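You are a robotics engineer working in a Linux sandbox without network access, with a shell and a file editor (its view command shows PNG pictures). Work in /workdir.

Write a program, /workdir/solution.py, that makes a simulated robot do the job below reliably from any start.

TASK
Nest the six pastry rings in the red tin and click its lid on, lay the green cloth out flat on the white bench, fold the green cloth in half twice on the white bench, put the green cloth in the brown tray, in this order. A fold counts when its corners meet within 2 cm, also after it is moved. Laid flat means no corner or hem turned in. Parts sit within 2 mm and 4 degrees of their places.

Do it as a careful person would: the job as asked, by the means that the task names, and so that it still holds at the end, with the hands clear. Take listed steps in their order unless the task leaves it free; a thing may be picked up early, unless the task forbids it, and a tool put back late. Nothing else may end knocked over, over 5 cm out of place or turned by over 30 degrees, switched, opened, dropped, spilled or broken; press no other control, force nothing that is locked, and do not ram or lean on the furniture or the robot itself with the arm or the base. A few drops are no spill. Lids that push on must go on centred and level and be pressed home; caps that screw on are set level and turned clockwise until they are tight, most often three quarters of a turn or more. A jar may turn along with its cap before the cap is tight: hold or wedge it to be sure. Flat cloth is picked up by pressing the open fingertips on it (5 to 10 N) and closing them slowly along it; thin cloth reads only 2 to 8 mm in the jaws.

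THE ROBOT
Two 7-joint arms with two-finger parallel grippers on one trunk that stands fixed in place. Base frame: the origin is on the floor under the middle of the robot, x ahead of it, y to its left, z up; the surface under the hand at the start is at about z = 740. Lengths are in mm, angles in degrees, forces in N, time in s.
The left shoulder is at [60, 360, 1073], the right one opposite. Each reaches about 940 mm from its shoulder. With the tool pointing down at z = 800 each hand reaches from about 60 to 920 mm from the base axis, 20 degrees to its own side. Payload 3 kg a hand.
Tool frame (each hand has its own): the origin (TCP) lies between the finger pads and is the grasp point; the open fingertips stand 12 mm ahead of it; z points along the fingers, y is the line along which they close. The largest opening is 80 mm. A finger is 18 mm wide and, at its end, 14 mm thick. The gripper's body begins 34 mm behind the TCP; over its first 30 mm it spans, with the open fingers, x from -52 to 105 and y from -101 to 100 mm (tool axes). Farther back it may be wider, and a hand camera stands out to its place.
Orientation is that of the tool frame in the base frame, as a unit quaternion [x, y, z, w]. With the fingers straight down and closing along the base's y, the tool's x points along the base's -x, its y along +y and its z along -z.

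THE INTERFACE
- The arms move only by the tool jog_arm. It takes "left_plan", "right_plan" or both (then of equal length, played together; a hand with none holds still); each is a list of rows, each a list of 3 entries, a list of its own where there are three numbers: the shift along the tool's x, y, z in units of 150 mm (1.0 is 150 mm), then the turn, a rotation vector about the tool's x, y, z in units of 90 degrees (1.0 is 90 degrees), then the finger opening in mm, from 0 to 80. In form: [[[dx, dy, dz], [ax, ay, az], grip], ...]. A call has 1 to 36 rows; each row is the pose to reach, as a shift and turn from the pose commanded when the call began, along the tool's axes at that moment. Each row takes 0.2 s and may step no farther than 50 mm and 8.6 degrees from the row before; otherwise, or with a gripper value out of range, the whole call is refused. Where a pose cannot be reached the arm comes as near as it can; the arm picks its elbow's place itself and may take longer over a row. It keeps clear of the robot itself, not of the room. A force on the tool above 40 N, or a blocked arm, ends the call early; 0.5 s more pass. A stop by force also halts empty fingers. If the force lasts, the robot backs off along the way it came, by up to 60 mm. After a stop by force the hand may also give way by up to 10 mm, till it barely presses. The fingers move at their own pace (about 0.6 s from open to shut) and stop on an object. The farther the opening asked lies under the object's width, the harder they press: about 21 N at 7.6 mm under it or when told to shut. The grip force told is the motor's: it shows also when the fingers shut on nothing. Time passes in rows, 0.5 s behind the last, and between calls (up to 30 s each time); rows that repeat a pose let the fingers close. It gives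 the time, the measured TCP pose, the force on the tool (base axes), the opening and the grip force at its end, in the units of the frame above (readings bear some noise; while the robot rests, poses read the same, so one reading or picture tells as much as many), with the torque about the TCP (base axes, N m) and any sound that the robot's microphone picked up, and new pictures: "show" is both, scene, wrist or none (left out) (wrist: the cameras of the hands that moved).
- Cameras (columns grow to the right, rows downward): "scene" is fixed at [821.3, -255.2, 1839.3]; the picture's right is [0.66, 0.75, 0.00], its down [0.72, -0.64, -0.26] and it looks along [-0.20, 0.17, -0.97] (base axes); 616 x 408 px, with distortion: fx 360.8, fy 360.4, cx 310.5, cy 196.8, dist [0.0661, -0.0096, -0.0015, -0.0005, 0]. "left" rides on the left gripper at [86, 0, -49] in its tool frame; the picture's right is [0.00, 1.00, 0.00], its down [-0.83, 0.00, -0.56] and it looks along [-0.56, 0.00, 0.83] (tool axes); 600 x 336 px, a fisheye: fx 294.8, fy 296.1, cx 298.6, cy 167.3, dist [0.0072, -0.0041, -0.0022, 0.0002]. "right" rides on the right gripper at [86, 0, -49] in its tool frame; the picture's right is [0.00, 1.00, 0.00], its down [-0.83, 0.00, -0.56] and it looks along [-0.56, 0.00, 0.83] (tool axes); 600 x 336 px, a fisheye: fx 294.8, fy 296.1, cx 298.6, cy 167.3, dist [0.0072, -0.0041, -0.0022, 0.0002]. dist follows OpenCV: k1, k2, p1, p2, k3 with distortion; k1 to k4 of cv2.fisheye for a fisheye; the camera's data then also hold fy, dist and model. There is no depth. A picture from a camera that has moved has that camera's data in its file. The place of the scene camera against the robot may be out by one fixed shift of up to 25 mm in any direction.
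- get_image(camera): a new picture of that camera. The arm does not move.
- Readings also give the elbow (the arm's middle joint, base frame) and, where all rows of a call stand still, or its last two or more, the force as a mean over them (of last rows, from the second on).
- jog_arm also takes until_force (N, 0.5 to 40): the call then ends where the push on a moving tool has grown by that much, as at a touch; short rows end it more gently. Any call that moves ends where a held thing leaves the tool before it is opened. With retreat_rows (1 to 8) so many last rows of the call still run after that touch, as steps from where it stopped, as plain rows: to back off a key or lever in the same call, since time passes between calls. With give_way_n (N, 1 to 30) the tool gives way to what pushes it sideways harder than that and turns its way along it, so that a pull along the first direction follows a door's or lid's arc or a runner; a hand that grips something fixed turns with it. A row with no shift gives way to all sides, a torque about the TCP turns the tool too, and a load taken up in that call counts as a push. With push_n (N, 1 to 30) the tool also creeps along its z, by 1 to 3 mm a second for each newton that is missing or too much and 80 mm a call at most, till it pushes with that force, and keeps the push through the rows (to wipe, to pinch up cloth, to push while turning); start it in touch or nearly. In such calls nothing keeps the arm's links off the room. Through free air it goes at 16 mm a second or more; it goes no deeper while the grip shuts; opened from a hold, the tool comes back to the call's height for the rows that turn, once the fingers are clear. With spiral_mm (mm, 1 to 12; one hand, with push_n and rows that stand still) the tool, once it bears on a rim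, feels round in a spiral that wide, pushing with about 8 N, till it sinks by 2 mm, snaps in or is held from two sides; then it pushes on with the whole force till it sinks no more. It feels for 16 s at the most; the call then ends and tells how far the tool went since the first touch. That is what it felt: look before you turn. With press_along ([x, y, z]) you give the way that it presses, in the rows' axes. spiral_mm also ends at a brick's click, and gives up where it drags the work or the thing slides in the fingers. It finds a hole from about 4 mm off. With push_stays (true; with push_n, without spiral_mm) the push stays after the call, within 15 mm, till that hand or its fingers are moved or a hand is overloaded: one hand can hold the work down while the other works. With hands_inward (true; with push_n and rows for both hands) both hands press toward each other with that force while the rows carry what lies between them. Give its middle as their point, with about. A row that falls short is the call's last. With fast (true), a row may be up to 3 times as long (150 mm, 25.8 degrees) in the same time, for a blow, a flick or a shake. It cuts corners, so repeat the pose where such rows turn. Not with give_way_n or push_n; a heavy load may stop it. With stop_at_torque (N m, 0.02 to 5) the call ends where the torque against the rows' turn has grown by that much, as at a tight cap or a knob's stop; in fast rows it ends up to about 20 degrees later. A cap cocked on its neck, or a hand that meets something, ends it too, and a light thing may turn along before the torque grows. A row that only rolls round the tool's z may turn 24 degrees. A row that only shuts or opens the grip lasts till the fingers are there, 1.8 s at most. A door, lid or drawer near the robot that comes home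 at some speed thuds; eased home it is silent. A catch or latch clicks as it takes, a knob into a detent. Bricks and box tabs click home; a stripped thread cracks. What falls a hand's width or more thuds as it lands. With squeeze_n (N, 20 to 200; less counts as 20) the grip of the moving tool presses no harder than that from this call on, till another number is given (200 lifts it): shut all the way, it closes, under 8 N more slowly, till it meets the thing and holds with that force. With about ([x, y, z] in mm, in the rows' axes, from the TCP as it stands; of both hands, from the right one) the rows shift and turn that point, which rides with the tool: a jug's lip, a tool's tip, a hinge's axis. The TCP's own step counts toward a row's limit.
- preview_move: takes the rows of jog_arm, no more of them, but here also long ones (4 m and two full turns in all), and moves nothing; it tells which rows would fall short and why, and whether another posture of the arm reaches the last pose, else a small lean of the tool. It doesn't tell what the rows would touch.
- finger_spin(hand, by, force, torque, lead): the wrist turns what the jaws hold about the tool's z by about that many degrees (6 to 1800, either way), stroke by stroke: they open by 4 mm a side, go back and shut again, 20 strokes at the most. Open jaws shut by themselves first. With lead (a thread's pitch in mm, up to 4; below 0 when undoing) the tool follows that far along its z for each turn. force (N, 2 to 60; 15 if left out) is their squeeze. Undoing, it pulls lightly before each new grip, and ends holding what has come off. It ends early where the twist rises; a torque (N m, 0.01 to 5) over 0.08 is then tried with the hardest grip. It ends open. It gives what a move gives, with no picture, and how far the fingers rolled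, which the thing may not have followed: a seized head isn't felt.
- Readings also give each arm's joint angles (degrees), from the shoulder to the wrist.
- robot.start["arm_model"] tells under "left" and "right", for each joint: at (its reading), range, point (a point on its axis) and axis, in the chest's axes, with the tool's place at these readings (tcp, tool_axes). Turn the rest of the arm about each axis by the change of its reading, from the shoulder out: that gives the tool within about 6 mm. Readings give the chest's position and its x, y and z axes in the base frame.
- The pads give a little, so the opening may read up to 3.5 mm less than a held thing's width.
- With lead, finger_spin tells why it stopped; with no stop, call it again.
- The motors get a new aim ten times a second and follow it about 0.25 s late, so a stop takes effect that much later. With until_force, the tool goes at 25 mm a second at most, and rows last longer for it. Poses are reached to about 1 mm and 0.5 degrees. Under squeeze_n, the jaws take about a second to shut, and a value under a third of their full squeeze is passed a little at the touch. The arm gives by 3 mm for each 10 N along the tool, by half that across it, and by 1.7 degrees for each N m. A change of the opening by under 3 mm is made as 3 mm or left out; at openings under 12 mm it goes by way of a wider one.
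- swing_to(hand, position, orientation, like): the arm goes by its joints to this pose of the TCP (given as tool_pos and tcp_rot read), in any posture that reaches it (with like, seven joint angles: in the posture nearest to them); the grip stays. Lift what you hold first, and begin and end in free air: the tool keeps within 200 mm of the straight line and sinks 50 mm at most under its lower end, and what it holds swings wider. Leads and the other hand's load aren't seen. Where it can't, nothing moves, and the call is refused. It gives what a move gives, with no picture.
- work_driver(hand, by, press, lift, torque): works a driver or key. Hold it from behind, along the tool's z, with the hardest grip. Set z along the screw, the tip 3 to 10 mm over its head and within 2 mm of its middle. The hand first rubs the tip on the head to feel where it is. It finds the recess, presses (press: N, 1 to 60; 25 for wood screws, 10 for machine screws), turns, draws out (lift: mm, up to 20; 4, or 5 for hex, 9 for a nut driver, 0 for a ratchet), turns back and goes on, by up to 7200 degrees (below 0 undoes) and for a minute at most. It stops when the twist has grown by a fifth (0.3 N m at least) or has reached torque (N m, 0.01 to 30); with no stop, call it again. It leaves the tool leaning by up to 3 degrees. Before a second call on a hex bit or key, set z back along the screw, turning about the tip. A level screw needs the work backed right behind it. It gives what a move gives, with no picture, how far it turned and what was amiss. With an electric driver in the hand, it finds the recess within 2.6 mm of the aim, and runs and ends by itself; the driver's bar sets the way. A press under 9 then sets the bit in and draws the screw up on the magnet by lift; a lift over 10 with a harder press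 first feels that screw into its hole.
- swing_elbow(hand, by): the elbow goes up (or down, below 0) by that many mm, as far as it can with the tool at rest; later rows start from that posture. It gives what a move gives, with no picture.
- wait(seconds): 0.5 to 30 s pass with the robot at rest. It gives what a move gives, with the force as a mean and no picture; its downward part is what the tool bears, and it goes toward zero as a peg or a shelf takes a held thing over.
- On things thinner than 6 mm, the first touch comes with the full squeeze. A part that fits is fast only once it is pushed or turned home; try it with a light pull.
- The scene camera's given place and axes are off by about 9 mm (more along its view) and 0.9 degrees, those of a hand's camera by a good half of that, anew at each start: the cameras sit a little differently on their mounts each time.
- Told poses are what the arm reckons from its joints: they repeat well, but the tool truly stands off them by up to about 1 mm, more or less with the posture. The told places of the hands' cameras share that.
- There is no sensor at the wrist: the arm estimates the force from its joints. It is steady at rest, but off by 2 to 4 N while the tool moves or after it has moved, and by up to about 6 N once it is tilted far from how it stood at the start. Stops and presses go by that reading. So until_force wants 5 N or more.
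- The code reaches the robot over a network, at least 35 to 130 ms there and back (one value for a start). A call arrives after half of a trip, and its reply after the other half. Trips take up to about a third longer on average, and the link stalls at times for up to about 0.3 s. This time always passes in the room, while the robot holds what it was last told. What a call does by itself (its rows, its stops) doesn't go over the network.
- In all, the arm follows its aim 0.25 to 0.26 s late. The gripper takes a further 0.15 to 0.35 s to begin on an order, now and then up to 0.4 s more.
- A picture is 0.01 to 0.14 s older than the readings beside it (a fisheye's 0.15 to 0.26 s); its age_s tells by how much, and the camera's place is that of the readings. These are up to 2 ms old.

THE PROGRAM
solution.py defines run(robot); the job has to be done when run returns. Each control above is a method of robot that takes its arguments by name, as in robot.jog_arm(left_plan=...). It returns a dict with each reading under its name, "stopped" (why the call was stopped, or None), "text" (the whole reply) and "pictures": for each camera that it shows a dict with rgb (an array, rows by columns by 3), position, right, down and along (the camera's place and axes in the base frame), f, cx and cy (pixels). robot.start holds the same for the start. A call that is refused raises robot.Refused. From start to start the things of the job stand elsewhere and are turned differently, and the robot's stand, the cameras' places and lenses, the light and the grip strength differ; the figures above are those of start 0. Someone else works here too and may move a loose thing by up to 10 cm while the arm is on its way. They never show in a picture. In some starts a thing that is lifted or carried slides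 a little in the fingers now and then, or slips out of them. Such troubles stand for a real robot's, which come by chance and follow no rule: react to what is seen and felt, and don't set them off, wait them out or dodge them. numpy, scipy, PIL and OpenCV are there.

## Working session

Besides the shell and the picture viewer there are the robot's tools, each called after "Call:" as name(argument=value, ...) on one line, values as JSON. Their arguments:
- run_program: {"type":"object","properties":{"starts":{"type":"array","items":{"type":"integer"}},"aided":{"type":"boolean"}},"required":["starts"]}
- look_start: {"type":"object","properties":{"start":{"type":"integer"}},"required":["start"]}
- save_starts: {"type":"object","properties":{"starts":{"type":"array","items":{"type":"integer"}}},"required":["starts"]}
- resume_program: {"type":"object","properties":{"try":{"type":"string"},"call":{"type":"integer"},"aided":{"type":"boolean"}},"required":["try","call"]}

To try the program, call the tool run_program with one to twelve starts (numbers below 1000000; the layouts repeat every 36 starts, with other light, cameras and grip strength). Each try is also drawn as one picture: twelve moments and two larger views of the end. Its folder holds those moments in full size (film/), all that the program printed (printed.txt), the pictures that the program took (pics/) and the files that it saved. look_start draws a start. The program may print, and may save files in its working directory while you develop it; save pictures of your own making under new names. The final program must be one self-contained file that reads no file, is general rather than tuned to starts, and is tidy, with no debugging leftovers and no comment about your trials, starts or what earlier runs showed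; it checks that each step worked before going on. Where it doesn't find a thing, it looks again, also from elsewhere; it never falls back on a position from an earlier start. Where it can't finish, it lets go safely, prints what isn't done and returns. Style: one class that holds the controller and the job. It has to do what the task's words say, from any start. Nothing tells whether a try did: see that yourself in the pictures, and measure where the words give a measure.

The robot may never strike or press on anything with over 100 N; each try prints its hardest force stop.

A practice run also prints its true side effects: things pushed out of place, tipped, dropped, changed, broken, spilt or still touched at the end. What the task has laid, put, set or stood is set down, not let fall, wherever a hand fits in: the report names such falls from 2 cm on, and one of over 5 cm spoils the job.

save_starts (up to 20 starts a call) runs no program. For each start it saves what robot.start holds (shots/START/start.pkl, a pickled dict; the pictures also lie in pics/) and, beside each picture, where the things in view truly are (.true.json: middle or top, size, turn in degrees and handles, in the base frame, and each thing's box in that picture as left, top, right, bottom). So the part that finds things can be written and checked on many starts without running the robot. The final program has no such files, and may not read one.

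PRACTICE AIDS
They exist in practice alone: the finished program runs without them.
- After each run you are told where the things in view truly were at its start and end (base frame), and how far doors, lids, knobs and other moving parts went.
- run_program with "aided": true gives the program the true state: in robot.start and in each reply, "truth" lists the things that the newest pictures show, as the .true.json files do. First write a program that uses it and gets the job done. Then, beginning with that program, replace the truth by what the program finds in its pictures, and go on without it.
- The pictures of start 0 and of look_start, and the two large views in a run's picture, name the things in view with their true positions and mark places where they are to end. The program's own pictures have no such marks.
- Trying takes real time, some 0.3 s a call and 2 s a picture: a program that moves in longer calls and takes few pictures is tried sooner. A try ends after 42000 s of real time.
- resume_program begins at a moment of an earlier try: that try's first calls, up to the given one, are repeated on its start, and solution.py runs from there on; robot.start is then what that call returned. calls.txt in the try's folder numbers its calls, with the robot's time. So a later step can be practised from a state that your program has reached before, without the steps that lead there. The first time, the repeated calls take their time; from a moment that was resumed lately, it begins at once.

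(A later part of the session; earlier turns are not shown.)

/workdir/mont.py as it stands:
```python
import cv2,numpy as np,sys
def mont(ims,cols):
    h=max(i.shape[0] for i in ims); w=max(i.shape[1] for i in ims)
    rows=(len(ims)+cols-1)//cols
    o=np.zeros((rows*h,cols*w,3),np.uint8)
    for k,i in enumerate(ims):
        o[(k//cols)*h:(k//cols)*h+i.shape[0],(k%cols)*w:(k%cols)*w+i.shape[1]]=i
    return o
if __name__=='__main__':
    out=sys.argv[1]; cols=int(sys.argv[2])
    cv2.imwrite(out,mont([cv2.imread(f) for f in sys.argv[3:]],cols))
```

```bash
cd /workdir && cat src/30_control.py src/50_cloth.py
```

```text
class Job:
    """The robot's controller and the job."""

    def __init__(self, robot):
        self.robot = robot
        self.state = robot.start
        chest = np.array(self.state["chest position"])
        self.shoulder = {h: chest + self.state["arm_model"][h]["point"][0] for h in HANDS}
        self.grip = {hand: 80.0 for hand in HANDS}
        self.mount = {hand: np.zeros(7) for hand in HANDS}
        self.tint = {}
        self.places = {}
        self.nested = []
        self.pile = np.zeros((0, 2))
        self.load = {hand: None for hand in HANDS}
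        self.hold = np.zeros(3)
        self.off_centre = {hand: 0.0 for hand in HANDS}
        self.tin_bias = 0.0
        self.snapped = False

    # ------------------------------------------------------------ arms

    def pose(self, hand):
        """The hand's pose, with its yaw unwound as far as the wrist is."""
        position = np.array(self.state[hand + "_tool_pos"], float)
        axes = Rotation.from_quat(self.state[hand + "_tcp_rot"]).as_matrix()
        yaw, tilt, roll = Rotation.from_matrix(axes @ DOWN).as_euler("ZYX", degrees=True)
        wound = self.bearing(hand, position) + SIDE[hand] * self.state[hand + "_joint angles"][6]
        return np.r_[position, wound + wrap(yaw - wound), tilt, roll]

    def gap(self, hand):
        return self.state[hand + "_finger_gap"]

    def bearing(self, hand, xy):
        return heading(xy[:2] - self.shoulder[hand][:2])

    def slack(self, hand, pose):
        """How far a pose lies within the arm's reach and the wrist's range; below 0, outside."""
        axis = tool_axes(pose)[:, 2]
        wrist = pose[:3] - 207 * axis - self.shoulder[hand]
        depth = wrist @ axis
        span = np.hypot(np.linalg.norm(wrist - depth * axis) - 88, depth)
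        twist = SIDE[hand] * (pose[3] - self.bearing(hand, pose))
        return min(712 - span, span - 245, 2 * (twist + 192), 2 * (102 - twist))

    def path_slack(self, hand, poses):
        return min(self.slack(hand, a + (b - a) * t) for a, b in zip(poses, poses[1:])
                   for t in np.linspace(0, 1, 9)[1:])

    def move(self, paths, speed=220.0, dwell=0, **options):
        """Takes hands through lists of poses together; tells whether they got there."""
        poses = {hand: [self.pose(hand)] for hand in paths}
        for goals in zip(*paths.values()):
            steps = [goal - poses[hand][-1] for hand, goal in zip(paths, goals)]
            count = int(np.ceil(max(max(np.linalg.norm(step[:3]) / min(0.2 * speed, 48),
                                        (np.linalg.norm(step[3:5]) + abs(step[5])) / 8, 1e-3)
                                    for step in steps)))
            for hand, step in zip(paths, steps):
                start = poses[hand][-1]
                poses[hand] += [start + step * (i + 1) / count for i in range(count)]
        poses = {hand: rows[1:] + rows[-1:] * dwell for hand, rows in poses.items()}
        for first in range(0, len(next(iter(poses.values()))), 36):
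            chunk = {hand: rows[first:first + 36] for hand, rows in poses.items()}
            self.jog({hand: self.rows(hand, rows) for hand, rows in chunk.items()}, **options)
            if self.state["stopped"] or any(np.linalg.norm(self.pose(hand)[:3] - rows[-1][:3]) > 16
                                            for hand, rows in chunk.items()):
                return False
        return True

    def rows(self, hand, poses):
        here = self.pose(hand)
        axes = tool_axes(here)
        return [[((pose[:3] - here[:3]) @ axes / 150).tolist(),
                 (Rotation.from_matrix(axes.T @ tool_axes(pose)).as_rotvec(degrees=True) / 90).tolist(),
                 self.grip[hand]] for pose in poses]

    def jog(self, plans, **options):
        self.state = self.robot.jog_arm(**{h + "_plan": rows for h, rows in plans.items()}, **options)
        self.snapped |= any(line.startswith("heard") and ("snap" in line or "click" in line)
                            for line in self.state["text"].splitlines())

    def go(self, hand, *poses, **options):
        return self.move({hand: poses}, **options)

    def settle(self, hand, pose):
        """Goes to a pose close by, as exactly as the arm can."""
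        for _ in range(3):
            self.go(hand, pose, speed=120, dwell=1)
            if np.linalg.norm(self.pose(hand)[:2] - pose[:2]) < 0.4:
                break

    def fingers(self, hands, *openings, **options):
        """Takes the fingers through these openings while the hands stand still."""
        openings = [float(np.clip(opening, 0, 80)) for opening in openings]
        self.jog({hand: [[[0, 0, 0], [0, 0, 0], opening] for opening in openings] for hand in hands},
                 **options)
        self.grip.update({hand: openings[-1] for hand in hands})

    def route(self, hand, start, goal, z):
        """Poses that lead from start to goal at the height z or above, within reach."""
        ends = [raised(start, max(start[2], z)), raised(goal, max(goal[2], z))]
        routes = [ends]
        bearings = [self.bearing(hand, end) for end in ends]
        for radius in (560, 460, 660):
            easy = [np.r_[self.shoulder[hand][:2] + radius * direction(bearing), end[2:]]
                    for bearing, end in zip(bearings, ends)]
            routes.append([ends[0], *easy, ends[1]])
        return max(routes, key=lambda poses: min(self.path_slack(hand, poses), 0)) + [goal]

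    def travel(self, hand, goal, z=SAFE_Z, **options):
        poses = self.route(hand, self.pose(hand), goal, z)
        moving = [b for a, b in zip([self.pose(hand)] + poses, poses) if np.abs(b - a).max() > 1]
        return self.go(hand, *(moving or [goal]), **options)

    def park(self, hand):
        """Takes a hand out of the other's way."""
        rest = pose_at([400, SIDE[hand] * 470], 1060)
        if np.linalg.norm(self.pose(hand) - rest) > 10:
            self.travel(hand, rest)
            self.straighten(hand)

    def straighten(self, hand):
        """Brings the elbow back on top if it has wandered off."""
        joints = self.state[hand + "_joint angles"]
        if abs(joints[2]) > 45 or abs(joints[4]) > 60:
            pose = self.pose(hand)
            bearing = self.bearing(hand, pose)
            like = [-SIDE[hand] * bearing, 0, 0, 135, 0, 45, SIDE[hand] * (pose[3] - bearing)]
            try:
                self.state = self.robot.swing_to(
                    hand=hand, position=pose[:3].tolist(),
                    orientation=self.state[hand + "_tcp_rot"], like=[float(q) for q in like])
            except self.robot.Refused:
                pass

    # ------------------------------------------------------------ cameras

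    def shoot(self, hand):
        picture = self.robot.get_image(camera=hand)["pictures"][hand]
        if hand not in self.tint:
            self.tint[hand] = bench_tint(picture["rgb"])
        return make_shot(picture, hand, self.pose(hand), self.gap(hand), self.tint[hand], self.mount[hand])

    def look_from(self, hand, pose, z=SAFE_Z):
        self.travel(hand, pose, z, dwell=3)
        return self.shoot(hand)

    def view_pose(self, hand, xy, height, yaw=0.0):
        """A pose within reach from which the camera, about this high, has xy in mid view."""
        for tilt in (30, 20, 10, 0, -10):
            pose = pose_at(xy, BENCH_Z, yaw, tilt)
            axes = tool_axes(pose)
            ray = axes @ unit([-0.44, 0.0, 0.90])
            pose[:3] += ray * height / ray[2] - axes @ CAMERA
            if self.slack(hand, pose) > 15:
                return pose
        middle = self.shoulder[hand][:2] + 520 * direction(self.bearing(hand, pose))
        if np.linalg.norm(middle - xy) < 30:
            return pose_at(middle, 1000, 0, 20)
        return self.view_pose(hand, xy + 30 * unit(middle - xy), height, yaw)

    # ------------------------------------------------------------ making room

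    def slide_tin(self, xy):
        """Takes the closed tin by its knob and shifts it, barely off the bench, without turning it."""
        for _ in range(4):
            hand = self.tin_hand()
            self.park(OTHER[hand])
            foot = self.seat("lid")
            if np.linalg.norm(foot[:2] - xy) < 12:
                return
            grasps = [pose_at(foot, foot[2] + hold_height("lid"), self.bearing(hand, foot) + SIDE[hand] * twist, tilt)
                      for tilt in TILTS for twist in sorted(range(-180, 91, 15), key=abs)]
            grasp = max(grasps, key=lambda pose: min(8, self.slack(hand, self.close_view(hand, pose)), self.path_slack(
                hand, [shifted(pose, 50 * UP), pose, np.r_[xy, pose[2:]], np.r_[xy, pose[2] + 50, pose[3:]]])))
            self.grip[hand] = KNOB + 16
            fits = detect_round(self.look_from(hand, self.close_view(hand, grasp)), "lid", foot[2])
            if not fits:
                self.find_closed_tin()
                continue
            self.places["tin"] = np.r_[fits[0].foot[:2], BENCH_Z]
            if np.linalg.norm(fits[0].foot - foot) > 12:
                continue
            grasp[:2] = fits[0].foot[:2]
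            self.go(hand, shifted(grasp, 45 * UP), shifted(grasp, 20 * UP), speed=150)
            self.grasp(hand, "lid", grasp, fits[0].foot)
            start = shifted(self.pose(hand), 2 * UP)
            goal = np.r_[xy, start[2:]]
            ease = np.r_[unit(goal - start)[:2], 0.0] * 6
            if self.go(hand, start, shifted(start, ease), shifted(start, 3 * ease), shifted(goal, -3 * ease),
                       shifted(goal, -ease), goal, speed=100):
                self.go(hand, shifted(goal, -5 * UP), until_force=6)
            self.places["tin"] = np.r_[self.pose(hand)[:2], BENCH_Z]
            self.release(hand)

    # ------------------------------------------------------------ handling the cloth

    def lean(self, hand, xy, z, yaw):
        """A pose at this place that leans outward no more than reach calls for."""
        pivot = np.r_[across(direction(self.bearing(hand, np.asarray(xy)))), 0.0]
        poses = []
        for angle in (0, 10, 20, 30, 40, -10):
            turn = Rotation.from_rotvec(-angle * pivot, degrees=True) * Rotation.from_euler("Z", yaw, degrees=True)
            angles = turn.as_euler("ZYX", degrees=True)
            poses.append(pose_at(xy, z, yaw + wrap(angles[0] - yaw), *angles[1:]))
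        return max(poses, key=lambda pose: min(self.slack(hand, pose), 15))

    def wound(self, hand, xy, yaw):
        """This yaw, or the nearest that the wrist can reach at a place."""
        middle = self.bearing(hand, np.asarray(xy)) - SIDE[hand] * 45
        return middle + np.clip(wrap(yaw - middle), -138, 138)

    def see_cloth(self, hand, xy, height=430.0):
        """The cloth's outline, seen from above this place."""
        self.grip[hand] = 80.0
        shot = self.look_from(hand, self.view_pose(hand, np.asarray(xy, float), height))
        return border(cloth_map([shot])[0], xy)

    def pinch(self, hand, xy, yaw, opening=34.0, force=7, clear=785.0):
        """Pinches the cloth at a place, raising a ridge that runs along the yaw."""
        self.grip[hand] = opening
        if abs(wrap(self.wound(hand, xy, yaw) - yaw)) > 20:
            yaw += 180
        pose = max((pose_at(xy, PRESS_Z, self.wound(hand, xy, yaw), tilt) for tilt in (0, 8, -8, 16, -15, 24)),
                   key=lambda pose: min(self.slack(hand, pose), 8))
        self.travel(hand, raised(pose, clear), z=max(clear, 840), dwell=2)
        self.go(hand, raised(pose, PRESS_Z - 6), until_force=6)
        self.fingers([hand], *np.linspace(opening, 0, 4)[1:], 0, push_n=force)

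    def pinch_corner(self, hand, corner, depth=26.0, **options):
        self.pinch(hand, corner.tip + depth * corner.inward, heading(corner.inward), **options)

    def holds_cloth(self, hand):
        """Whether the camera sees cloth hanging from the fingertips."""
        shot = self.shoot(hand)
        tips = np.array([[x, y, z] for x in (-6, 0, 6) for y in (-3, 0, 3) for z in (16, 20, 24)])
        return sample(colour_mask(shot, "cloth"), project(shot, shot.pose[:3] + tips @ tool_axes(shot.pose).T)).mean()

    def let_go(self, hands, opening=34.0, **options):
        """Opens the fingers and lifts them off the cloth."""
        self.fingers(hands, opening / 2, opening, opening, **options)
        self.move({hand: [shifted(self.pose(hand), 70 * UP)] for hand in hands}, speed=150)

    def trail(self, hand):
        """Hangs the cloth from a hand and lays its lower end out on the bench; gives where that is."""
        side, (x, y) = SIDE[hand], self.work
        top = BENCH_Z + np.hypot(*CLOTH) + 20
        x, yaw = min(x, 580), -side * 80
        here = self.pose(hand)
        self.go(hand, self.lean(hand, here[:2], 860, here[3]),
                self.lean(hand, [x, y - side * 150], top, yaw), speed=260, dwell=4)
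        self.holds_cloth(hand)
        self.go(hand, self.lean(hand, [x, y + side * 20], top - 150, yaw),
                self.lean(hand, [x, y + side * 420], 930, yaw), speed=220)
        return np.array([x, y - side * 90])

    def take_tail(self, hand, near):
        """Pinches the free end of the cloth that the other hand trails."""
        points = self.see_cloth(hand, near, 330)
        away = unit(near - self.pose(OTHER[hand])[:2])
        corners = [c for c in find_corners(points) if c.tip @ away > (points @ away).max() - 25]
        self.pinch_corner(hand, min(corners, key=lambda c: c.angle - c.tip @ away))

    def carry_edge(self, stations, span, toe, **options):
        """Takes both hands, span apart along y and turned in by toe, through (x, z) stations."""
        return self.move({hand: [self.lean(hand, [x, self.work[1] + SIDE[hand] * span / 2], z, -SIDE[hand] * toe)
                                 for x, z in stations] for hand in HANDS}, **options)

    def stretch(self, x, z, least, most, toe):
        """Pulls the cloth taut between the hands; gives how far apart they are then."""
        self.carry_edge([(x, z)], least, toe, speed=200, dwell=2)
        self.carry_edge([(x, z)], most, toe, speed=60, until_force=6)
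        return float(np.linalg.norm(self.pose(LEFT)[:3] - self.pose(RIGHT)[:3]))

    def lay(self, end, way, hang, span, toe):
        """Lays down the cloth that hangs this far from both hands; they go this way along x to the end."""
        self.carry_edge([(end - way * (0.75 * hang + 70), BENCH_Z + 0.8 * hang), (end - way * 40, BENCH_Z + 42),
                         (end, PRESS_Z + 6)], span, toe, speed=150, dwell=1)
```

```bash
cd /workdir && cat dev/dev.py dev/cd.py dev/c2.py dev/c3.py dev/c4.py build.sh
```

```text
import pickle, time, traceback
np.set_printoptions(precision=1, suppress=True, linewidth=220)
def log(*a):
    with open('log.txt','a') as f: print(*a,file=f)
def tname(n): return n.replace(' pastry ring','').replace('red tin lid','lid').replace('red tin','tin').replace('green cloth','cloth')
class Dev(Job):
    n=0
    def __init__(s,robot):
        super().__init__(robot); s.T={}; s.see(robot.start); s.t0=time.time()
    def see(s,r):
        for t in r.get('truth') or []: s.T[tname(t['name'])]=t
    def log(s,*a): log(f"[{s.state['clock']:.0f}s p{s.n}]",*a)
    def jog(s,plans,**o):
        super().jog(plans,**o)
        for l in s.state['text'].split('\n'):
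            if not l.startswith(('left_','right_','chest','clock','left joints allow','right joints allow','stops so far')) and 'as much as was asked' not in l: s.log('  !',l[:200])
    def shoot(s,hand):
        real=s.robot.get_image; box={}
        class P:
            def get_image(_,camera):
                box['r']=real(camera=camera); return box['r']
        rob=s.robot; s.robot=P()
        try: shot=super().shoot(hand)
        finally: s.robot=rob
        s.n+=1; s.see(box['r']); shot.n=s.n
        pickle.dump((box['r']['pictures'][hand],box['r'].get('truth'),dict(hand=hand,pose=shot.pose,gap=s.gap(hand),tint=s.tint[hand],mount=s.mount[hand])),open(f'p{s.n:03d}_{hand}.pkl','wb'))
        return shot
    def scene(s):
        r=s.robot.get_image(camera='scene'); s.n+=1; s.see(r)
        pickle.dump((r['pictures']['scene'],r.get('truth'),{}),open(f'p{s.n:03d}_scene.pkl','wb'))
def traced(name,show=lambda s,a,r:''):
    f=getattr(Job,name)
    def g(s,*a,**k):
        try: r=f(s,*a,**k)
        except Failed as e:
            s.log(name,'FAILED',e); raise
        s.log(name,*[x for x in a if isinstance(x,str)],show(s,a,r)); return r
    setattr(Dev,name,g)
def guarded(s,f):
    try: f()
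    except Failed as e: s.log('FAILED',e); print('FAILED',e)
    except Exception: s.log(traceback.format_exc()); print(traceback.format_exc()[-400:])
    s.log('END real',int(time.time()-s.t0))
def own(s):
    c=s.T.get('cloth')
    return f"own {[[int(round(v)) for v in p] for p in c['own_corners']]} open {c['lies_open']} top {c['top_z']}".replace(', ',',') if c else ''
def mapimg(s,shot,points=None,marks=()):
    rgb=pickle.load(open(f'p{shot.n:03d}_{shot.hand}.pkl','rb'))[0]['rgb']
    im=map_of(shot,np.ascontiguousarray(rgb[...,::-1]))
    if points is not None:
        for c in find_corners(points): cv2.circle(im,tuple(int(v) for v in to_cells(c.tip)),4,(0,255,255),1)
    for p in (s.T.get('cloth') or {}).get('own_corners',[]): cv2.drawMarker(im,tuple(int(v) for v in to_cells(p)),(0,0,255),cv2.MARKER_CROSS,5,1)
    cv2.imwrite(f'm{shot.n:03d}.jpg',im[:400,130:650][::-1,::-1])
_shoot=Dev.shoot
def shoot(s,hand):
    s.last=_shoot(s,hand); return s.last
Dev.shoot=shoot
def see_show(s,a,r):
    mapimg(s,s.last,r)
    return f"area {area(r)/1e3:.0f} "+' '.join(f"({c.tip[0]:.0f},{c.tip[1]:.0f} a{c.angle:.0f} b{c.blunt:.0f} r{c.rough:.0f})" for c in find_corners(r))+'\n      '+own(s)
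traced('see_cloth',see_show)
traced('pinch',lambda s,a,r:f"{s.pose(a[0])} gap {s.gap(a[0])}")
traced('stretch',lambda s,a,r:f"{r:.0f} gaps {s.gap(LEFT)} {s.gap(RIGHT)} F {s.state['left_contact_force']} {s.state['right_contact_force']}")
traced('trail',lambda s,a,r:f"gap {s.gap(a[0])}")
MOUNTS={0:([-3.2,-3.3,5.2,.4,-.6,-.8,-.1],[-.8,1.6,-1.7,-.5,.4,-.4,.1]),14:([3.1,5.2,-3.7,-.1,-.3,0,-.1],[-.1,.7,6.9,-.6,.6,-.3,0]),
 21:([-1.6,0,1.7,.2,-.3,.2,.2],[3.2,0,5.4,0,.7,-.4,0]),6:([.9,-.9,7.7,-.1,-.4,.5,0],[-4.3,-.6,1.5,-.2,-.2,0,.2]),9:([-1.9,.2,9.3,-.1,.3,0,.1],[1.1,-.6,3,.3,-.3,-.3,.3])}
MOUNTS.update({27:([4.58,-3.06,6.69,.52,-.66,.04,.32],[-2.85,-2.75,8.06,-.21,.23,-.01,.33]),11:([.93,1.96,-12.39,-.07,.4,-.62,.09],[4.05,3.38,.16,-.43,.86,.04,.12])})
def resumed(robot,st=None):
    s=Dev(robot); s.scene()
    if st is not None: s.mount={h:np.array(m,float) for h,m in zip(HANDS,MOUNTS[st])}
    for h in HANDS: s.grip[h]=80. if s.gap(h)>10 else 0.
    return s
def setwork(s):
    b=s.T.get('brown tray') or s.T['shift tray']; t=np.array(b.get('centre',b.get('top'))[:2]); s.tray=t
    s.work=np.array([max(t[0]-160+165,560),max(t[1]+125+320,-20)]); s.log('work',s.work)
traced('holds_cloth',lambda s,a,r:f"{r:.2f} gap {s.gap(a[0])}")
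traced('slide_tin',lambda s,a,r:f"{s.places['tin']}")
def gaps(s,tag):
    g=[]
    for i in range(3):
        s.state=s.robot.wait(seconds=.5); g.append([s.gap(h) for h in HANDS])
    s.log('gaps',tag,np.array(g).T.tolist())
def rings(s):
    s.scene(); s.fill_tin(); setwork(s); s.log('MOUNT',repr({h:s.mount[h].round(2).tolist() for h in HANDS}))
    t=s.places['tin']
    if t[1]<s.work[1]+370 and t[0]<s.work[0]+290: s.slide_tin(np.array([np.clip(t[0],480,700),s.work[1]+430]))
    s.park(LEFT); s.log('RINGS DONE')
def flatten(s):
    s.fingers(HANDS,0,0,0); gaps(s,'empty'); s.fingers(HANDS,80)
    c=np.array(s.T['cloth']['centre'][:2])
    pts=s.see_cloth(RIGHT,c,350); mid=pts.mean(axis=0)
    cs=find_corners(pts); k=max(cs,key=lambda c:np.linalg.norm(c.tip-mid)-abs(c.angle-85)-4*c.blunt-4*c.rough)
    s.pinch_corner(RIGHT,k,clear=830)
    s.take_tail(LEFT,s.trail(RIGHT))
    s.go(RIGHT,s.lean(RIGHT,s.pose(LEFT)[:2]+[0,-300],850,80)); s.let_go([RIGHT]); s.park(RIGHT)
    s.take_tail(RIGHT,s.trail(LEFT))
    x=s.work[0]
    span=s.stretch(x+170,1070,400,600,90); s.scene(); gaps(s,'held')
    s.lay(x-150,-1,300,span-15,90)
    s.let_go([RIGHT])
    pts=s.see_cloth(RIGHT,s.work+[0,-40]); L=s.pose(LEFT)[:2]
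    cs=[c for c in find_corners(pts) if c.tip[0]>L[0]+170]
    k=min(cs,key=lambda c:c.tip[1]+c.angle)
    s.pinch_corner(RIGHT,k); d=np.linalg.norm(s.pose(RIGHT)[:2]-L)
    s.move({h:[shifted(s.pose(h),100*UP)] for h in HANDS})
    span=s.stretch(x-250,1120,d-50,500,135); s.scene(); s.holds_cloth(LEFT); s.holds_cloth(RIGHT)
    s.lay(x+150,1,340,span-10,135)
    s.let_go(HANDS); s.park(RIGHT)
    s.see_cloth(LEFT,s.work+[20,0],480); s.scene()
def run(robot):
    s=Dev(robot); guarded(s,lambda:(rings(s),flatten(s)))
def F(s,h): return np.array(s.state[h+'_contact_force'])
def touch(s,h,pose,z=PRESS_Z):
    s.go(h,raised(pose,z+10),speed=100)
    s.go(h,raised(pose,z-4),speed=10,until_force=5)
def pin(s,h,xy,yaw,opening=46.,force=7,steps=4,settle=4,roll=0.,tilt=0.,clear=785.,fine=False):
    s.grip[h]=opening
    if abs(wrap(s.wound(h,xy,yaw)-yaw))>20: yaw+=180; roll=-roll; tilt=-tilt
    pose=pose_at(xy,PRESS_Z,s.wound(h,xy,yaw),tilt,roll)
    s.travel(h,raised(pose,clear),z=max(clear,820),dwell=2); f0=F(s,h)
    touch(s,h,pose); a=(s.pose(h)[2],(F(s,h)-f0)[2])
    if fine:
        for g in [opening]*3+list(np.linspace(opening,0,7)[1:]):
            s.fingers([h],g,g,push_n=force); s.log('   ',s.gap(h),s.pose(h)[:3],F(s,h)-f0)
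    else: s.fingers([h],*[opening]*settle,*np.linspace(opening,0,steps+1)[1:],0,push_n=force)
    s.log(f'pin {h} op {opening} f {force} touch z {a[0]:.1f} F {a[1]:.1f}; end {s.pose(h)} F {F(s,h)-f0} gap {s.gap(h)}')
    return s.gap(h)
def pinc(s,h,k,depth=34,opening=46,**o): return pin(s,h,k.tip+depth*k.inward,heading(k.inward),opening,**o)
def lay2(s,end,way,hang,span,toe):
    z=BENCH_Z+hang
    s.carry_edge([(end-way*(hang+85),z+25)],span,toe,speed=200,dwell=3)
    s.carry_edge([(end-way*(hang-25),z-35),(end-way*50,BENCH_Z+45),(end-way*15,PRESS_Z+12),(end,PRESS_Z+8)],span,toe,speed=130,dwell=1)
def press_release(s,hands,opening=56):
    for h in hands: s.go(h,raised(s.pose(h),PRESS_Z+1),speed=20)
    s.log('release F',[F(s,h) for h in hands])
    s.fingers(hands,*np.linspace(0,opening,4)[1:],opening)
    s.move({h:[shifted(s.pose(h),70*UP)] for h in hands},speed=120)
def quad(pts):
    cs=find_corners(pts); m=pts.mean(axis=0)
    return [max(cs,key=lambda c:(c.tip-m)@d) for d in ([1,1],[1,-1],[-1,1],[-1,-1])]   # FL FR NL NR
def moveg(s,paths,grips,**o):
    # explicit rows with per-row openings
    plans={}
    for h in paths:
        r=s.rows(h,paths[h])
        for row,g in zip(r,grips[h]): row[2]=float(g)
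        plans[h]=r; s.grip[h]=float(grips[h][-1])
    s.jog(plans,**o)
def arc(a,b,peak,n=8):
    return [a+(b-a)*t+np.r_[0,0,peak*np.sin(np.pi*t)**1.0,0,0,0] for t in np.linspace(0,1,n+1)[1:]]
def turned(pose,axis,deg):
    R=Rotation.from_rotvec(np.array(axis,float)*deg,degrees=True).as_matrix()@tool_axes(pose)@DOWN
    a=Rotation.from_matrix(R).as_euler('ZYX',degrees=True); a[0]=pose[3]+wrap(a[0]-pose[3]); return np.r_[pose[:3],a]
def oc(s): s.scene(); return np.array(s.T['cloth']['own_corners'])
def laypath(end,u,hang,floor=BENCH_Z,last=10):
    # end pose, unit direction of travel -> poses
    def at(back,z): return np.r_[end[:2]-back*np.array(u),z,end[3:]]
    run=hang-55
    return [at(run+150,floor+hang+22),at(run,floor+hang-42),at(30,floor+45),at(0,floor+TIP+last)]
def pair(mid,z,phi,span,vee=0.,pitch=0.):
    d=direction(phi)
    return {h:turned(pose_at(np.asarray(mid,float)+SIDE[h]*span/2*d,z,phi-(180 if h==LEFT else 0),-vee),[*d,0],pitch) for h in HANDS}
def mp(s,pairs,**o):
    r=s.move({h:[p[h] for p in pairs] for h in HANDS},**o)
    if not r: s.log('SHORT',[s.pose(h) for h in HANDS])
    return r
def pin2(s,P,opening,force):
    for h in HANDS: s.grip[h]=opening
    mp(s,[{h:raised(P[h],800) for h in HANDS}],dwell=2); f0={h:F(s,h) for h in HANDS}
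    for h in HANDS: touch(s,h,P[h],PRESS_Z+2)
    s.fingers(HANDS,*[opening]*4,push_n=force); s.log('pressed',[(s.pose(h)[:3],F(s,h)-f0[h]) for h in HANDS])
    s.fingers(HANDS,opening,*np.linspace(opening,0,6)[1:],0,push_n=force); s.log('closed',[(s.pose(h)[:3],F(s,h)-f0[h],s.gap(h)) for h in HANDS])
def exp(s):
    setwork(s); x,y=s.work
    FL,FR,NL,NR=[k.tip for k in quad(s.see_cloth(RIGHT,s.work+[-20,0],400))]; mid=(FL+FR+NL+NR)/4
    span=np.linalg.norm(FL+FR-NL-NR)/2-32; phi=heading(NL+NR-FL-FR)%360; s.log(mid,span,phi)
    P=pair(mid,860,phi,span+120,12)
    s.travel(RIGHT,P[RIGHT]); s.travel(LEFT,P[LEFT]); 
    mp(s,[pair(mid,850,phi,span,12)]); s.scene()
    pin2(s,pair(mid,800,phi,span,12),72,12); s.scene(); s.log(own(s))
    mp(s,[pair(mid,800,phi,span,12)],speed=100,dwell=2); s.shoot(LEFT); s.shoot(RIGHT)
    mp(s,[pair(mid,1010,phi,span,12)],speed=130,dwell=2); s.scene(); s.log(own(s),s.gap(LEFT),s.gap(RIGHT))
    end=490; H=740+236
    mp(s,[pair([650,y],1010,135,span,12),pair([end+350,y],H+25,90,span,12,10)],speed=130,dwell=5); s.scene(); s.log(own(s))
    mp(s,[pair([end+190,y],H-42,90,span,12),pair([end+30,y],790,90,span,12,-20),pair([end,y],767,90,span,12,-22)],speed=120,dwell=1); s.scene(); s.log(own(s),F(s,LEFT),F(s,RIGHT)); s.shoot(LEFT); s.shoot(RIGHT)
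    s.fingers(HANDS,30,50); mp(s,[pair([end-25,y],790,90,span,12,-22),pair([end-30,y],850,90,span+100,12,-10)]); s.park(LEFT)
    s.see_cloth(RIGHT,s.work+[40,0],300)
def run(robot):
    s=resumed(robot,27); guarded(s,lambda:exp(s))
#!/bin/bash
cd /workdir
if [ -n "$1" ]; then cat src/[1-8]*.py dev/dev.py "$@" > solution.py; else cat src/*.py > solution.py; fi
python3 -m py_compile solution.py && date
```

```bash
cd /workdir && cat src/40_rings.py
```

```text
    # ------------------------------------------------------------ finding the tin and its rings

    def survey(self, names):
        """Looks over the bench until these things are found; returns the pictures."""
        views = [((420, 280), 380, 0), ((700, 280), 380, 0), ((560, 130), 330, -85),
                 ((560, 420), 330, -85), ((800, 100), 260, 0), ((800, 430), 260, 0),
                 ((330, 100), 260, 0), ((330, 430), 260, 0), ((560, -150), 330, -30)]
        self.park(RIGHT)
        shots, found = [], {name: [] for name in ROUND}
        for xy, height, yaw in views:
            shots.append(self.look_from(LEFT, self.view_pose(LEFT, np.array(xy), height, yaw)))
            for name in {*names, "lid"}:
                found[name] += [fit for fit in detect_round(shots[-1], name)
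                                if fit.match > (0.5 if name == "tin" else 0.62)]
            found["tin"] = [fit for fit in found["tin"] if not any(
                np.linalg.norm(fit.foot - lid.foot) < 45 and lid.match > 0.7 for lid in found["lid"])]
            if all(found[name] for name in names) and len(shots) >= 2:
                break
        for name in names:
            if not found[name]:
                raise Failed(f"the {label(name)} is not found")
            self.places[name] = max(found[name], key=lambda fit: fit.match + sum(
                other.match * other.count for other in found[name]
                if np.linalg.norm(other.foot - fit.foot) < 20)).foot
        return shots

    def calibrate(self, shots):
        """Finds how the hand cameras sit on their mounts, from views of the rings all round."""
        rings = np.array([self.places[name][:2] for name in RINGS])
        middle = (rings.mean(axis=0) + [560, 280]) / 2
        shots.append(self.look_from(LEFT, self.view_pose(LEFT, middle, 270, self.bearing(LEFT, middle) + 80)))
        near = min(rings[1:], key=lambda xy: np.linalg.norm(xy - [560, 280]))
        for twist in (85, -5, -95, -185):
            shots.append(self.look_from(LEFT, pose_at(near, 824, self.bearing(LEFT, near) + twist), z=824))
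        shots.append(self.look_from(LEFT, self.view_pose(LEFT, middle, 270, self.bearing(LEFT, middle) - 175)))
        self.park(LEFT)
        near = min(rings, key=lambda xy: np.linalg.norm(xy - [480, -50]))
        for twist, xy, height in ((0, (middle + near) / 2, 330), (0, near, 150), (90, near, 150),
                                  (-80, near, 190)):
            shots.append(self.look_from(RIGHT, self.view_pose(RIGHT, xy, height, self.bearing(RIGHT, xy) + twist)))
        self.park(RIGHT)
        mounts, self.places = adjust_mounts(shots, self.places, self.mount)
        self.mount.update(mounts)
        green = sum(map_of(shot, colour_mask(shot, "cloth") * shot.visible, BENCH_Z + 25) for shot in shots[:2])
        green = cv2.morphologyEx((green > 0.5).astype(np.uint8), cv2.MORPH_OPEN, disc(9))
        self.pile = to_bench(np.argwhere(green[::6, ::6])[:, ::-1] * 6)

    def locate(self, shot, name):
        """Updates a thing's place from a close picture; gives how far off it was, or None."""
        known = self.places[name]
        fit = fit_round(shot, name, known)
        if fit.match < 0.6 or np.linalg.norm(fit.foot - known) > 6:
            rival = {"tin": "lid", "lid": "tin"}.get(name)
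            fits = [fit for fit in [fit] + detect_round(shot, name)
                    if fit.match >= 0.6 and np.linalg.norm(fit.foot - known) < 130
                    and (rival is None or np.linalg.norm(fit.foot - self.places[rival]) > 40)]
            if not fits:
                return None
            fit = max(fits, key=lambda fit: fit.match * fit.count)
        self.places[name] = fit.foot - (self.tin_bias * sight(shot, fit.foot) if name == "tin" else 0)
        return float(np.linalg.norm(self.places[name] - known))

    def look_at_tin(self):
        """Two close pictures of the tin from different sides; updates its place."""
        for _ in range(4):
            hand = self.tin_hand()
            self.park(OTHER[hand])
            tin, here = self.places["tin"], self.pose(hand)
            views = [view for tilt in TILTS for twist in range(-180, 91, 15) for view in close_views(
                pose_at(tin, tin[2] + 36, self.bearing(hand, tin) + SIDE[hand] * twist, tilt))
                if self.slack(hand, view) > 5]
            sides = [heading(tin - view[:3] - tool_axes(view) @ CAMERA) for view in views]

            def effort(pair):
                a, b = (views[i] for i in pair)
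                return (abs(a[3] - here[3]) / 2 + abs(a[3] - b[3]) + 4 * (a[4] + b[4])
                        + 5 * max(0, 88 - abs(wrap(sides[pair[0]] - sides[pair[1]]))))

            shots = []
            for index in min(np.ndindex(len(views), len(views)), key=effort):
                near = np.linalg.norm(self.pose(hand)[:2] - tin[:2]) < 130
                shots.append(self.look_from(hand, views[index], z=0 if near else 840))
                off = self.locate(shots[-1], "tin")
                if off is None:
                    self.find_again("tin")
                if off is None or off > 15:
                    break
            else:
                fits = [fit_round(shot, "tin", self.places["tin"]).foot for shot in shots]
                self.places["tin"], bias = cross_bearings(shots, fits)
                self.tin_bias = float(np.clip((self.tin_bias + bias) / 2 if self.tin_bias else bias, -2, 2))
                return shots
        raise Failed("the tin is not where it was seen")

    def notice_moves(self, shot, skip):
        """Notes the other loose things that a picture shows elsewhere; tells whether any is."""
        moved = False
        for name in set(self.places) - {skip, "tin", *self.nested}:
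            fits = [fit for fit in detect_round(shot, name) if fit.match > 0.8 and fit.count > 40]
            if fits and 12 < np.linalg.norm(fits[0].foot - self.places[name]) < 130:
                self.places[name], moved = fits[0].foot, True
        return moved

    # ------------------------------------------------------------ planning grasps

    def obstacles(self, skip):
        """Rows of x, y, radius and top of what stands on the bench."""
        rows = []
        for name, foot in self.places.items():
            if name not in skip and name not in self.nested:
                rows.append([*foot[:2], ROUND[name][1], BENCH_Z + (34 if name == "tin" else 31)])
                if name == "lid":
                    rows.append([*foot[:2], KNOB / 2, BENCH_Z + KNOB_TOP])
        return np.reshape(rows, (-1, 4))

    def clearance(self, pose, opening, skip):
        """The least distance of the hand's parts from the things round about."""
        fingers = [[x, side * (opening / 2 + y), z] for x in (-9, 9) for side in (-1, 1)
                   for y, z in ((0, TIP), (14, TIP), (20, -4), (30, -18))]
        body = [[x, y, -34] for x in (-52, -20, 20, 60, 105) for y in range(-100, 101, 25)]
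        points = pose[:3] + np.array(fingers + body) @ tool_axes(pose).T
        things = np.vstack([self.obstacles(skip),
                            np.c_[self.pile, np.tile([-8, BENCH_Z + 40], (len(self.pile), 1))]])
        level = np.linalg.norm(points[:, None, :2] - things[:, :2], axis=2) - things[:, 2]
        return float(np.maximum(level, 2 * (points[:, None, 2] - things[:, 3])).min(initial=100))

    def best_grasp(self, hand, name, foot, tilt):
        """The cost and pose of the best grasp, with this tilt, of a thing whose foot is there."""
        options = [(np.inf, None)]
        skip = (name, "tin") if foot[2] > BENCH_Z else (name,)
        for twist in range(-180, 91, 15):
            yaw = self.bearing(hand, foot) + SIDE[hand] * twist
            pose = pose_at(foot, foot[2] + hold_height(name), yaw, tilt)
            slack = min(self.slack(hand, pose), self.slack(hand, shifted(pose, 60 * UP)),
                        self.slack(hand, self.close_view(hand, pose)))
            room = self.clearance(pose, width(name) + 12, skip) if slack > 0 else 0
            if room > 2:
                cost = abs(twist) / 30 + tilt / 3 + max(0, 16 - room) + max(0, 25 - slack) / 3
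                options.append((cost, pose))
        return min(options, key=lambda option: option[0])

    def close_view(self, hand, grasp):
        """The close view of a grasp's place that is easier to reach."""
        return min(close_views(grasp),
                   key=lambda pose: abs(np.linalg.norm(pose[:2] - self.shoulder[hand][:2]) - 550))

    def seat(self, name):
        return self.places["tin"] + UP * (LID_SEAT if name == "lid" else TIN_FLOOR)

    def plan_transfer(self, name):
        """The hand and grasp for a thing, and where it goes: onto the tin or, failing that, nearer."""
        for target, hands in ((self.seat(name), [self.tin_hand()]), (self.free_spot(name), HANDS)):
            plans = []
            for hand in hands:
                for tilt in TILTS:
                    pick, place = (self.best_grasp(hand, name, foot, tilt) for foot in (self.places[name], target))
                    plans.append(SimpleNamespace(cost=pick[0] + place[0], hand=hand, pick=pick[1],
                                                 place=place[1], final=target[2] > BENCH_Z))
            plan = min(plans, key=lambda plan: plan.cost)
            if np.isfinite(plan.cost):
                return plan
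        raise Failed(f"no hand can grasp the {label(name)}")

    def tin_hand(self):
        """The left hand if it can work at the tin, else the right."""
        able = any(self.best_grasp(LEFT, "lid", self.seat("lid"), tilt)[1] is not None for tilt in TILTS)
        return LEFT if able else RIGHT

    def free_spot(self, name):
        """A place in easy reach of both hands that is as far from the things as can be."""
        things = np.vstack([self.obstacles((name,))[:, :2], self.pile])
        middle = np.mean([foot[:2] for foot in self.places.values()], axis=0)
        spots = [middle + [dx, dy] for dx in range(-100, 101, 20) for dy in range(-160, 121, 20)]

        def merit(xy):
            reaches = [np.linalg.norm(xy - self.shoulder[hand][:2]) for hand in HANDS]
            return (min(np.linalg.norm(things - xy, axis=1).min(), 120) - abs(reaches[0] - 540) / 5
                    - max(0, reaches[1] - 760) / 3)

        return np.r_[max(spots, key=merit), BENCH_Z]

    # ------------------------------------------------------------ moving the rings and the lid

    def pick_up(self, name):
        """Takes a ring or the lid; gives the plan for it."""
        for _ in range(5):
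            plan = self.plan_transfer(name)
            hand, pick = plan.hand, plan.pick
            self.park(OTHER[hand])
            self.grip[hand] = min(width(name) + 12, 80.0)
            shot = self.look_from(hand, self.close_view(hand, pick), z=840)
            off = self.locate(shot, name)
            if off is None:
                self.find_again(name)
            elif not self.notice_moves(shot, name) and off < 8:
                break
        else:
            raise Failed(f"the {label(name)} is not where it was seen")
        pick[:2] = self.places[name][:2]
        self.go(hand, shifted(pick, 45 * UP), shifted(pick, 22 * UP), speed=150)
        self.grasp(hand, name, pick, self.places[name])
        return plan

    def grasp(self, hand, name, pose, foot):
        """Goes down to a pose and grips the thing whose foot is there."""
        if not self.go(hand, shifted(pose, -self.off_centre[hand] * tool_axes(pose)[:, 1]), until_force=8):
            raise Failed(f"the fingers met something on the way to the {label(name)}")
        self.fingers([hand], 0)
        if abs(self.gap(hand) - width(name) + 0.5) > 3.5:
            raise Failed(f"the grasp of the {label(name)} missed")
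        pose = self.pose(hand)
        self.load[hand] = name
        self.hold = (foot - pose[:3]) @ tool_axes(pose)
        self.hold[1] = self.off_centre[hand]

    def carry(self, hand, goal):
        """Carries the held thing to a pose, no higher than the things on the way call for."""
        name, start = self.load[hand], self.pose(hand)
        route = self.route(hand, start, goal, goal[2])
        track = np.array([a[:2] + (b[:2] - a[:2]) * t for a, b in zip(route, route[1:])
                          for t in np.linspace(0, 1, 25)])
        things = np.vstack([self.obstacles((name,)),
                            np.c_[self.pile, np.tile([0, BENCH_Z + 70], (len(self.pile), 1))]])
        distance = np.linalg.norm(track[:, None] - things[:, :2], axis=2).min(axis=0) - things[:, 2]
        top = things[distance < ROUND[name][1] + 15, 3].max(initial=BENCH_Z + 34)
        z = top + 9 + hold_height(name)
        if start[2] < z - 3:
            self.go(hand, raised(start, z), speed=120, dwell=1)
        if not self.state["stopped"]:
            self.travel(hand, goal, z, speed=170, dwell=3)
        if abs(self.gap(hand) - width(name) + 0.5) > 4 or self.state["stopped"]:
            raise Failed(f"the {label(name)} slipped")

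    def held(self, shot, name):
        """The fit of the thing in the fingers."""
        axes = tool_axes(shot.pose)
        foot = shot.pose[:3] + axes @ self.hold
        fit = fit_round(shot, name, foot, reaches=(8, 4, 2))
        if fit.match > 0.75 and np.linalg.norm(fit.foot - foot) < 3:
            aside = (fit.foot - foot) @ axes[:, 1]
            self.off_centre[shot.hand] = self.hold[1] + 0.7 * aside
            fit.foot += (foot + aside * axes[:, 1] - fit.foot) / 2
            return fit
        return max((fit_round(shot, name, foot - UP * sunk, np.eye(3), hinges=[axes[:, 1]], reaches=(14, 6, 2))
                    for sunk in (0, 6)), key=lambda fit: fit.match)

    def aim(self, hand, place):
        """Brings the held thing over the tin; gives the pose at which it would sit in its seat."""
        name = self.load[hand]
        for _ in range(5):
            place[:2] = self.places["tin"][:2]
            self.carry(hand, self.close_view(hand, place))
            shot = self.shoot(hand)
            fit = self.held(shot, name)
            if fit.match < 0.55 or fit.axis[2] < np.cos(np.radians(4.5)):
                raise Failed(f"the {label(name)} has shifted in the fingers")
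            hide_round(shot, name, fit.foot, fit.axis)
            off = self.locate(shot, "tin")
            if off is None:
                raise Failed("the tin is not where it was seen")
            if off < 4:
                return np.r_[self.seat(name) + shot.pose[:3] - fit.foot, shot.pose[3:]]
        raise Failed(f"the {label(name)} could not be brought over the tin")

    def release(self, hand):
        self.fingers([hand], self.gap(hand) + 11)
        self.load[hand] = None
        self.go(hand, shifted(self.pose(hand), 40 * UP), speed=150)

    def set_down(self, hand, pose):
        """Sets the held thing on the bench."""
        name = self.load[hand]
        self.carry(hand, shifted(pose, 45 * UP))
        self.go(hand, shifted(pose, -6 * UP), until_force=6)
        self.places[name] = np.r_[pose[:2], BENCH_Z]
        self.release(hand)

    def lower_into_seat(self, hand, seated):
        """Lowers the held thing from clear above the rings; tells whether it went all the way."""
        lid = self.load[hand] == "lid"
        above = shifted(seated, (30 if lid else 36) * UP)
        self.go(hand, raised(above, max(above[2], self.pose(hand)[2] - 5)), speed=150)
        self.settle(hand, above)
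        if self.go(hand, shifted(seated, (14 if lid else 5) * UP), until_force=6):
            self.settle(hand, shifted(seated, (14 if lid else 5) * UP))
            self.go(hand, shifted(seated, -4 * UP), until_force=6)
        return self.pose(hand)[2] < seated[2] + (7 if lid else 3.5)

    def bring_to_tin(self, name):
        """Picks a thing up and lowers it into its seat; gives the hand, which still holds it."""
        plan = self.pick_up(name)
        if not plan.final:
            self.set_down(plan.hand, plan.place)
            plan = self.pick_up(name)
        if not (plan.final and self.lower_into_seat(plan.hand, self.aim(plan.hand, plan.place))):
            raise Failed(f"the {label(name)} did not go into its seat")
        return plan.hand

    def offset_in_tin(self, name):
        """How far a ring stands from the middle of the tin, or None if it is not seen there."""
        shots, offsets = self.look_at_tin(), []
        for shot in shots:
            tin = fit_round(shot, "tin", self.places["tin"]).foot + TIN_FLOOR * UP
            fit = max((fit_round(shot, name, tin, reaches=reaches)
                       for reaches in ((3, 2), (8, 3, 2), (30, 8, 3, 2))), key=lambda fit: fit.match)
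            if fit.match < 0.45:
                return None
            offsets.append(fit.foot - tin)
        offset, bias = cross_bearings(shots, offsets, self.places["tin"])
        return offset if abs(bias) < 4 else None

    def centre_ring(self, name):
        """Checks that the outermost ring stands in the middle of the tin, and shifts it if not."""
        for _ in range(4):
            offset = self.offset_in_tin(name)
            if offset is None or np.linalg.norm(offset) < 0.9:
                return
            hand, foot = self.tin_hand(), self.seat(name) + offset
            grasp = min((self.best_grasp(hand, name, foot, tilt) for tilt in TILTS), key=lambda option: option[0])[1]
            self.grip[hand] = min(width(name) + 12, 80.0)
            self.travel(hand, shifted(grasp, 22 * UP), z=0)
            self.grasp(hand, name, grasp, foot)
            pose = self.pose(hand)
            grasp = shifted(pose, (self.seat(name) - pose[:3] - tool_axes(pose) @ self.hold) * [1, 1, 0])
            self.settle(hand, shifted(grasp, 2.5 * UP))
            self.go(hand, shifted(grasp, -3 * UP), until_force=6)
            self.release(hand)

    def nest_ring(self, name):
        if name not in self.nested:
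            self.release(self.bring_to_tin(name))
            self.nested.append(name)
        self.centre_ring(name)

    def close_tin(self, name):
        self.snapped = False
        hand = self.bring_to_tin(name)
        for force in (20, 27, 30, 30):
            if not self.snapped:
                self.fingers([hand], *[0] * 8, push_n=force, press_along=(-UP @ tool_axes(self.pose(hand))).tolist())
        if not self.snapped:
            raise Failed("the lid did not click")
        self.release(hand)
        self.nested.append(name)

    # ------------------------------------------------------------ mishaps with the rings and the lid

    def put_aside(self, hand):
        """Frees a hand: what it holds is set down on a free spot."""
        name = self.load[hand]
        if name is not None and name not in self.nested and self.gap(hand) > width(name) - 5:
            pose = self.pose(hand)
            spot = self.free_spot(name)
            yaw = pose[3] + self.bearing(hand, spot) - self.bearing(hand, pose)
            try:
                self.set_down(hand, pose_at(spot, BENCH_Z + hold_height(name), yaw, *pose[4:]))
            except Failed:
                pass
        if self.load[hand] is not None:
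            if name not in self.nested:
                self.places[name] = np.r_[self.pose(hand)[:2], BENCH_Z]
            self.release(hand)

    def find_again(self, name):
        """Finds a thing that was dropped or moved; stands it up if it has fallen on its side."""
        hand = self.tin_hand()
        self.park(OTHER[hand])
        for height, yaw in ((260, 0), (200, -80), (360, 60)):
            xy = self.places[name][:2]
            shot = self.look_from(hand, self.view_pose(hand, xy, height, self.bearing(hand, xy) + SIDE[hand] * yaw))
            self.notice_moves(shot, name)
            fits = [fit for fit in detect_round(shot, name) if fit.match > 0.65 and (
                name != "tin" or "lid" in self.nested or np.linalg.norm(fit.foot - self.places["lid"]) > 45)]
            lying = detect_lying(shot, name) if name in RINGS else None
            if lying is not None and not (fits and fits[0].match > lying.match):
                return self.stand_up(hand, name, lying)
            if fits:
                self.places[name] = fits[0].foot
                return None
        return self.survey([name])

    def stand_up(self, hand, name, fit):
        """Takes a ring that lies on its side and tips it onto its end."""
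        radius, middle = ROUND[name][1], fit.foot + 15 * fit.axis
        yaw = self.bearing(hand, middle) + wrap(heading(fit.axis) - self.bearing(hand, middle), 180)
        self.grip[hand] = min(width(name) + 16, 80.0)
        shot = self.look_from(hand, pose_at(middle, middle[2] + 75, yaw))
        fit = detect_lying(shot, name)
        if fit is None:
            raise Failed(f"the {label(name)} has rolled away")
        middle = fit.foot + 15 * fit.axis
        self.places[name] = np.r_[middle[:2], BENCH_Z]
        pick = pose_at(middle, max(middle[2], BENCH_Z + 16), yaw + wrap(heading(fit.axis) - yaw, 180), -12)
        self.go(hand, shifted(pick, 60 * UP), shifted(pick, (radius + 16) * UP), speed=150)
        self.grasp(hand, name, pick, middle)
        spot = self.free_spot(name)
        place = pose_at(spot, BENCH_Z + 18 + radius / 2, self.bearing(hand, spot), 47)
        self.carry(hand, shifted(place, 50 * UP))
        self.go(hand, shifted(place, -8 * UP), until_force=6)
        self.places[name] = spot
        self.release(hand)

    def take_stock(self, name):
        """After a mishap with a thing: sees to the rings in the tin, and finds the thing."""
        if name in RINGS and name not in self.nested and self.offset_in_tin(name) is not None:
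            self.nested.append(name)
        if name not in self.nested:
            if self.nested:
                self.centre_ring(self.nested[-1])
            self.find_again(name)

    def fill_tin(self):
        self.calibrate(self.survey(list(ROUND)))
        self.look_at_tin()
        for name in (*RINGS, "lid"):
            for attempt in range(6):
                try:
                    if attempt:
                        self.take_stock(name)
                    (self.close_tin if name == "lid" else self.nest_ring)(name)
                    break
                except Failed:
                    for hand in HANDS:
                        self.put_aside(hand)
                    if attempt == 5:
                        raise
```

```bash
cd /workdir && cat runs/026_start27/log.txt | cut -c1-260; cat mv.py; ls runs | tail -30; cat shots/27/*scene*.true.json | head -80; ls shots/27
```

```text
[666s p1] work [560.  35.]
[668s p2] see_cloth right area 88 (458,-218 a80 b4 r2) (632,-213 a95 b4 r1) (637,282 a81 b5 r1) (461,288 a84 b2 r1)
      own [[634,-208,744],[632,-208,741],[635,286,743],[637,282,746]] open 0.49 top 752.0
[668s p2] [547.   34.7] 143.16858925738012 179.73199975066052
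[678s p2]   ! left hand out of reach, approached as far as the arm can: row 2 (row 2: the arm would meet the other arm; short by 11.0 mm and 0.0 degrees)
[687s p3] pressed [(array([476.6,  34.8, 756.3]), array([-0.7,  1.4, 11.1])), (array([618.7,  34.7, 756.3]), array([ 1.4, -2. , 10.4]))]
[696s p3] closed [(array([477.3,  34.8, 756.2]), array([ 0.6,  0.6, 11.8]), 5.3), (array([618.6,  35.5, 756.4]), array([ 1.1, -0.2, 10.3]), 4.0)]
[696s p4] own [[635,-175,743],[633,-177,741],[630,258,743],[633,252,746]] open 0.44 top 774.0
[699s p6]   ! left hand out of reach, approached as far as the arm can: row 2 (row 2: the arm would meet the other arm; short by 17.0 mm and 0.0 degrees)
[699s p6] SHORT [array([475. ,  35.5, 826.8,  -0.3, -11.9,   0. ]), array([617.1,  33.4, 840.6, 179.6, -12.3,   0.2])]
[699s p7] own [[634,-146,744],[631,-148,741],[638,219,743],[640,212,746]] open 0.37 top 857.0 3.5 4.0
[704s p7]   ! right hand out of reach, approached as far as the arm can: row 14 (row 14: the arm is stretched; short by 10.0 mm and 3.0 degrees)
[704s p7] SHORT [array([ 719.9,   96.7, 1005.1,  -66.1,  -11.6,   -5. ]), array([ 760.4,  -25.3, 1006.3,  114.7,  -11.9,    4.4])]
[704s p8] own [[751,-61,785],[761,-48,777],[794,-43,776],[800,-45,784]] open 0.05 top 1022.0
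[709s p9] own [[683,-56,742],[700,-45,741],[717,-55,741],[711,-56,746]] open 0.25 top 782.0 [ 0.4 -1.9 -1.1] [0.8 3.4 2.9]
[720s p12] see_cloth right area 45 (466,-61 a86 b3 r1) (716,-58 a90 b3 r1) (715,122 a92 b3 r1) (466,120 a87 b1 r1)
      own [[683,-56,742],[700,-45,741],[718,-55,741],[712,-56,746]] open 0.26 top 762.0
[720s p12] END real 295
import sys,glob,cv2,pickle,numpy as np
from mont import mont
# mv.py RUN cols items : N = picture, mN = map
d=sorted(glob.glob(f'runs/{sys.argv[1]}*'))[-1]; ims=[]
for n in sys.argv[3:]:
    dd=d
    if ':' in n: dd,n=n.split(':'); dd=sorted(glob.glob(f'runs/*{dd}'))[-1]
    if n[0]=='m': im=cv2.imread(f'{dd}/m{int(n[1:]):03d}.jpg')[30:340,20:520]
    else:
        f=glob.glob(f'{dd}/p{int(n):03d}_*.pkl')[0]; im=np.ascontiguousarray(pickle.load(open(f,'rb'))[0]['rgb'][...,::-1])
        im=cv2.resize(im[10:345,120:560],(407,310)) if 'scene' in f else cv2.resize(im,(500,280),interpolation=cv2.INTER_AREA)
    im=np.ascontiguousarray(im); cv2.putText(im,n,(3,14),0,.5,(0,255,255),1); ims.append(im)
cv2.imwrite('view/a.png',mont(ims,int(sys.argv[2])))
009_start29
009_start34
009_start6
009_start9
010_start0
010_start14
010_start21
010_start6
010_start9
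011_start10
012_start10
013_start1
014_start11
014_start19
014_start2
014_start27
014_start33
014_start4
015_start27
016_start27
017_start27
018_start27
019_start27
020_start27
021_start27
022_start27
023_start27
024_start27
025_start27
026_start27
pics
start.pklcat: 'shots/27/*scene*.true.json': No such file or directory
```

```bash
cd /workdir && ls runs/017_start27 runs/026_start27 | head -70 | tr '\n' ' '; python3 mv.py 017 3 2 3 4 5 026_start27:10 026_start27:12
```

```text
runs/017_start27: calls.txt film film.png log.txt m002.jpg m007.jpg m013.jpg p001_scene.pkl p002_right.pkl p003_right.pkl p004_right.pkl p005_right.pkl p006_scene.pkl p007_left.pkl p008_scene.pkl p009_left.pkl p010_right.pkl p011_left.pkl p012_right.pkl p013_left.pkl pics printed.txt solution.py  runs/026_start27: calls.txt film film.png log.txt m002.jpg m012.jpg p001_scene.pkl p002_right.pkl p003_scene.pkl p004_scene.pkl p005_left.pkl p006_right.pkl p007_scene.pkl p008_scene.pkl p009_scene.pkl p010_left.pkl p011_right.pkl p012_right.pkl pics printed.txt solution.py 
```

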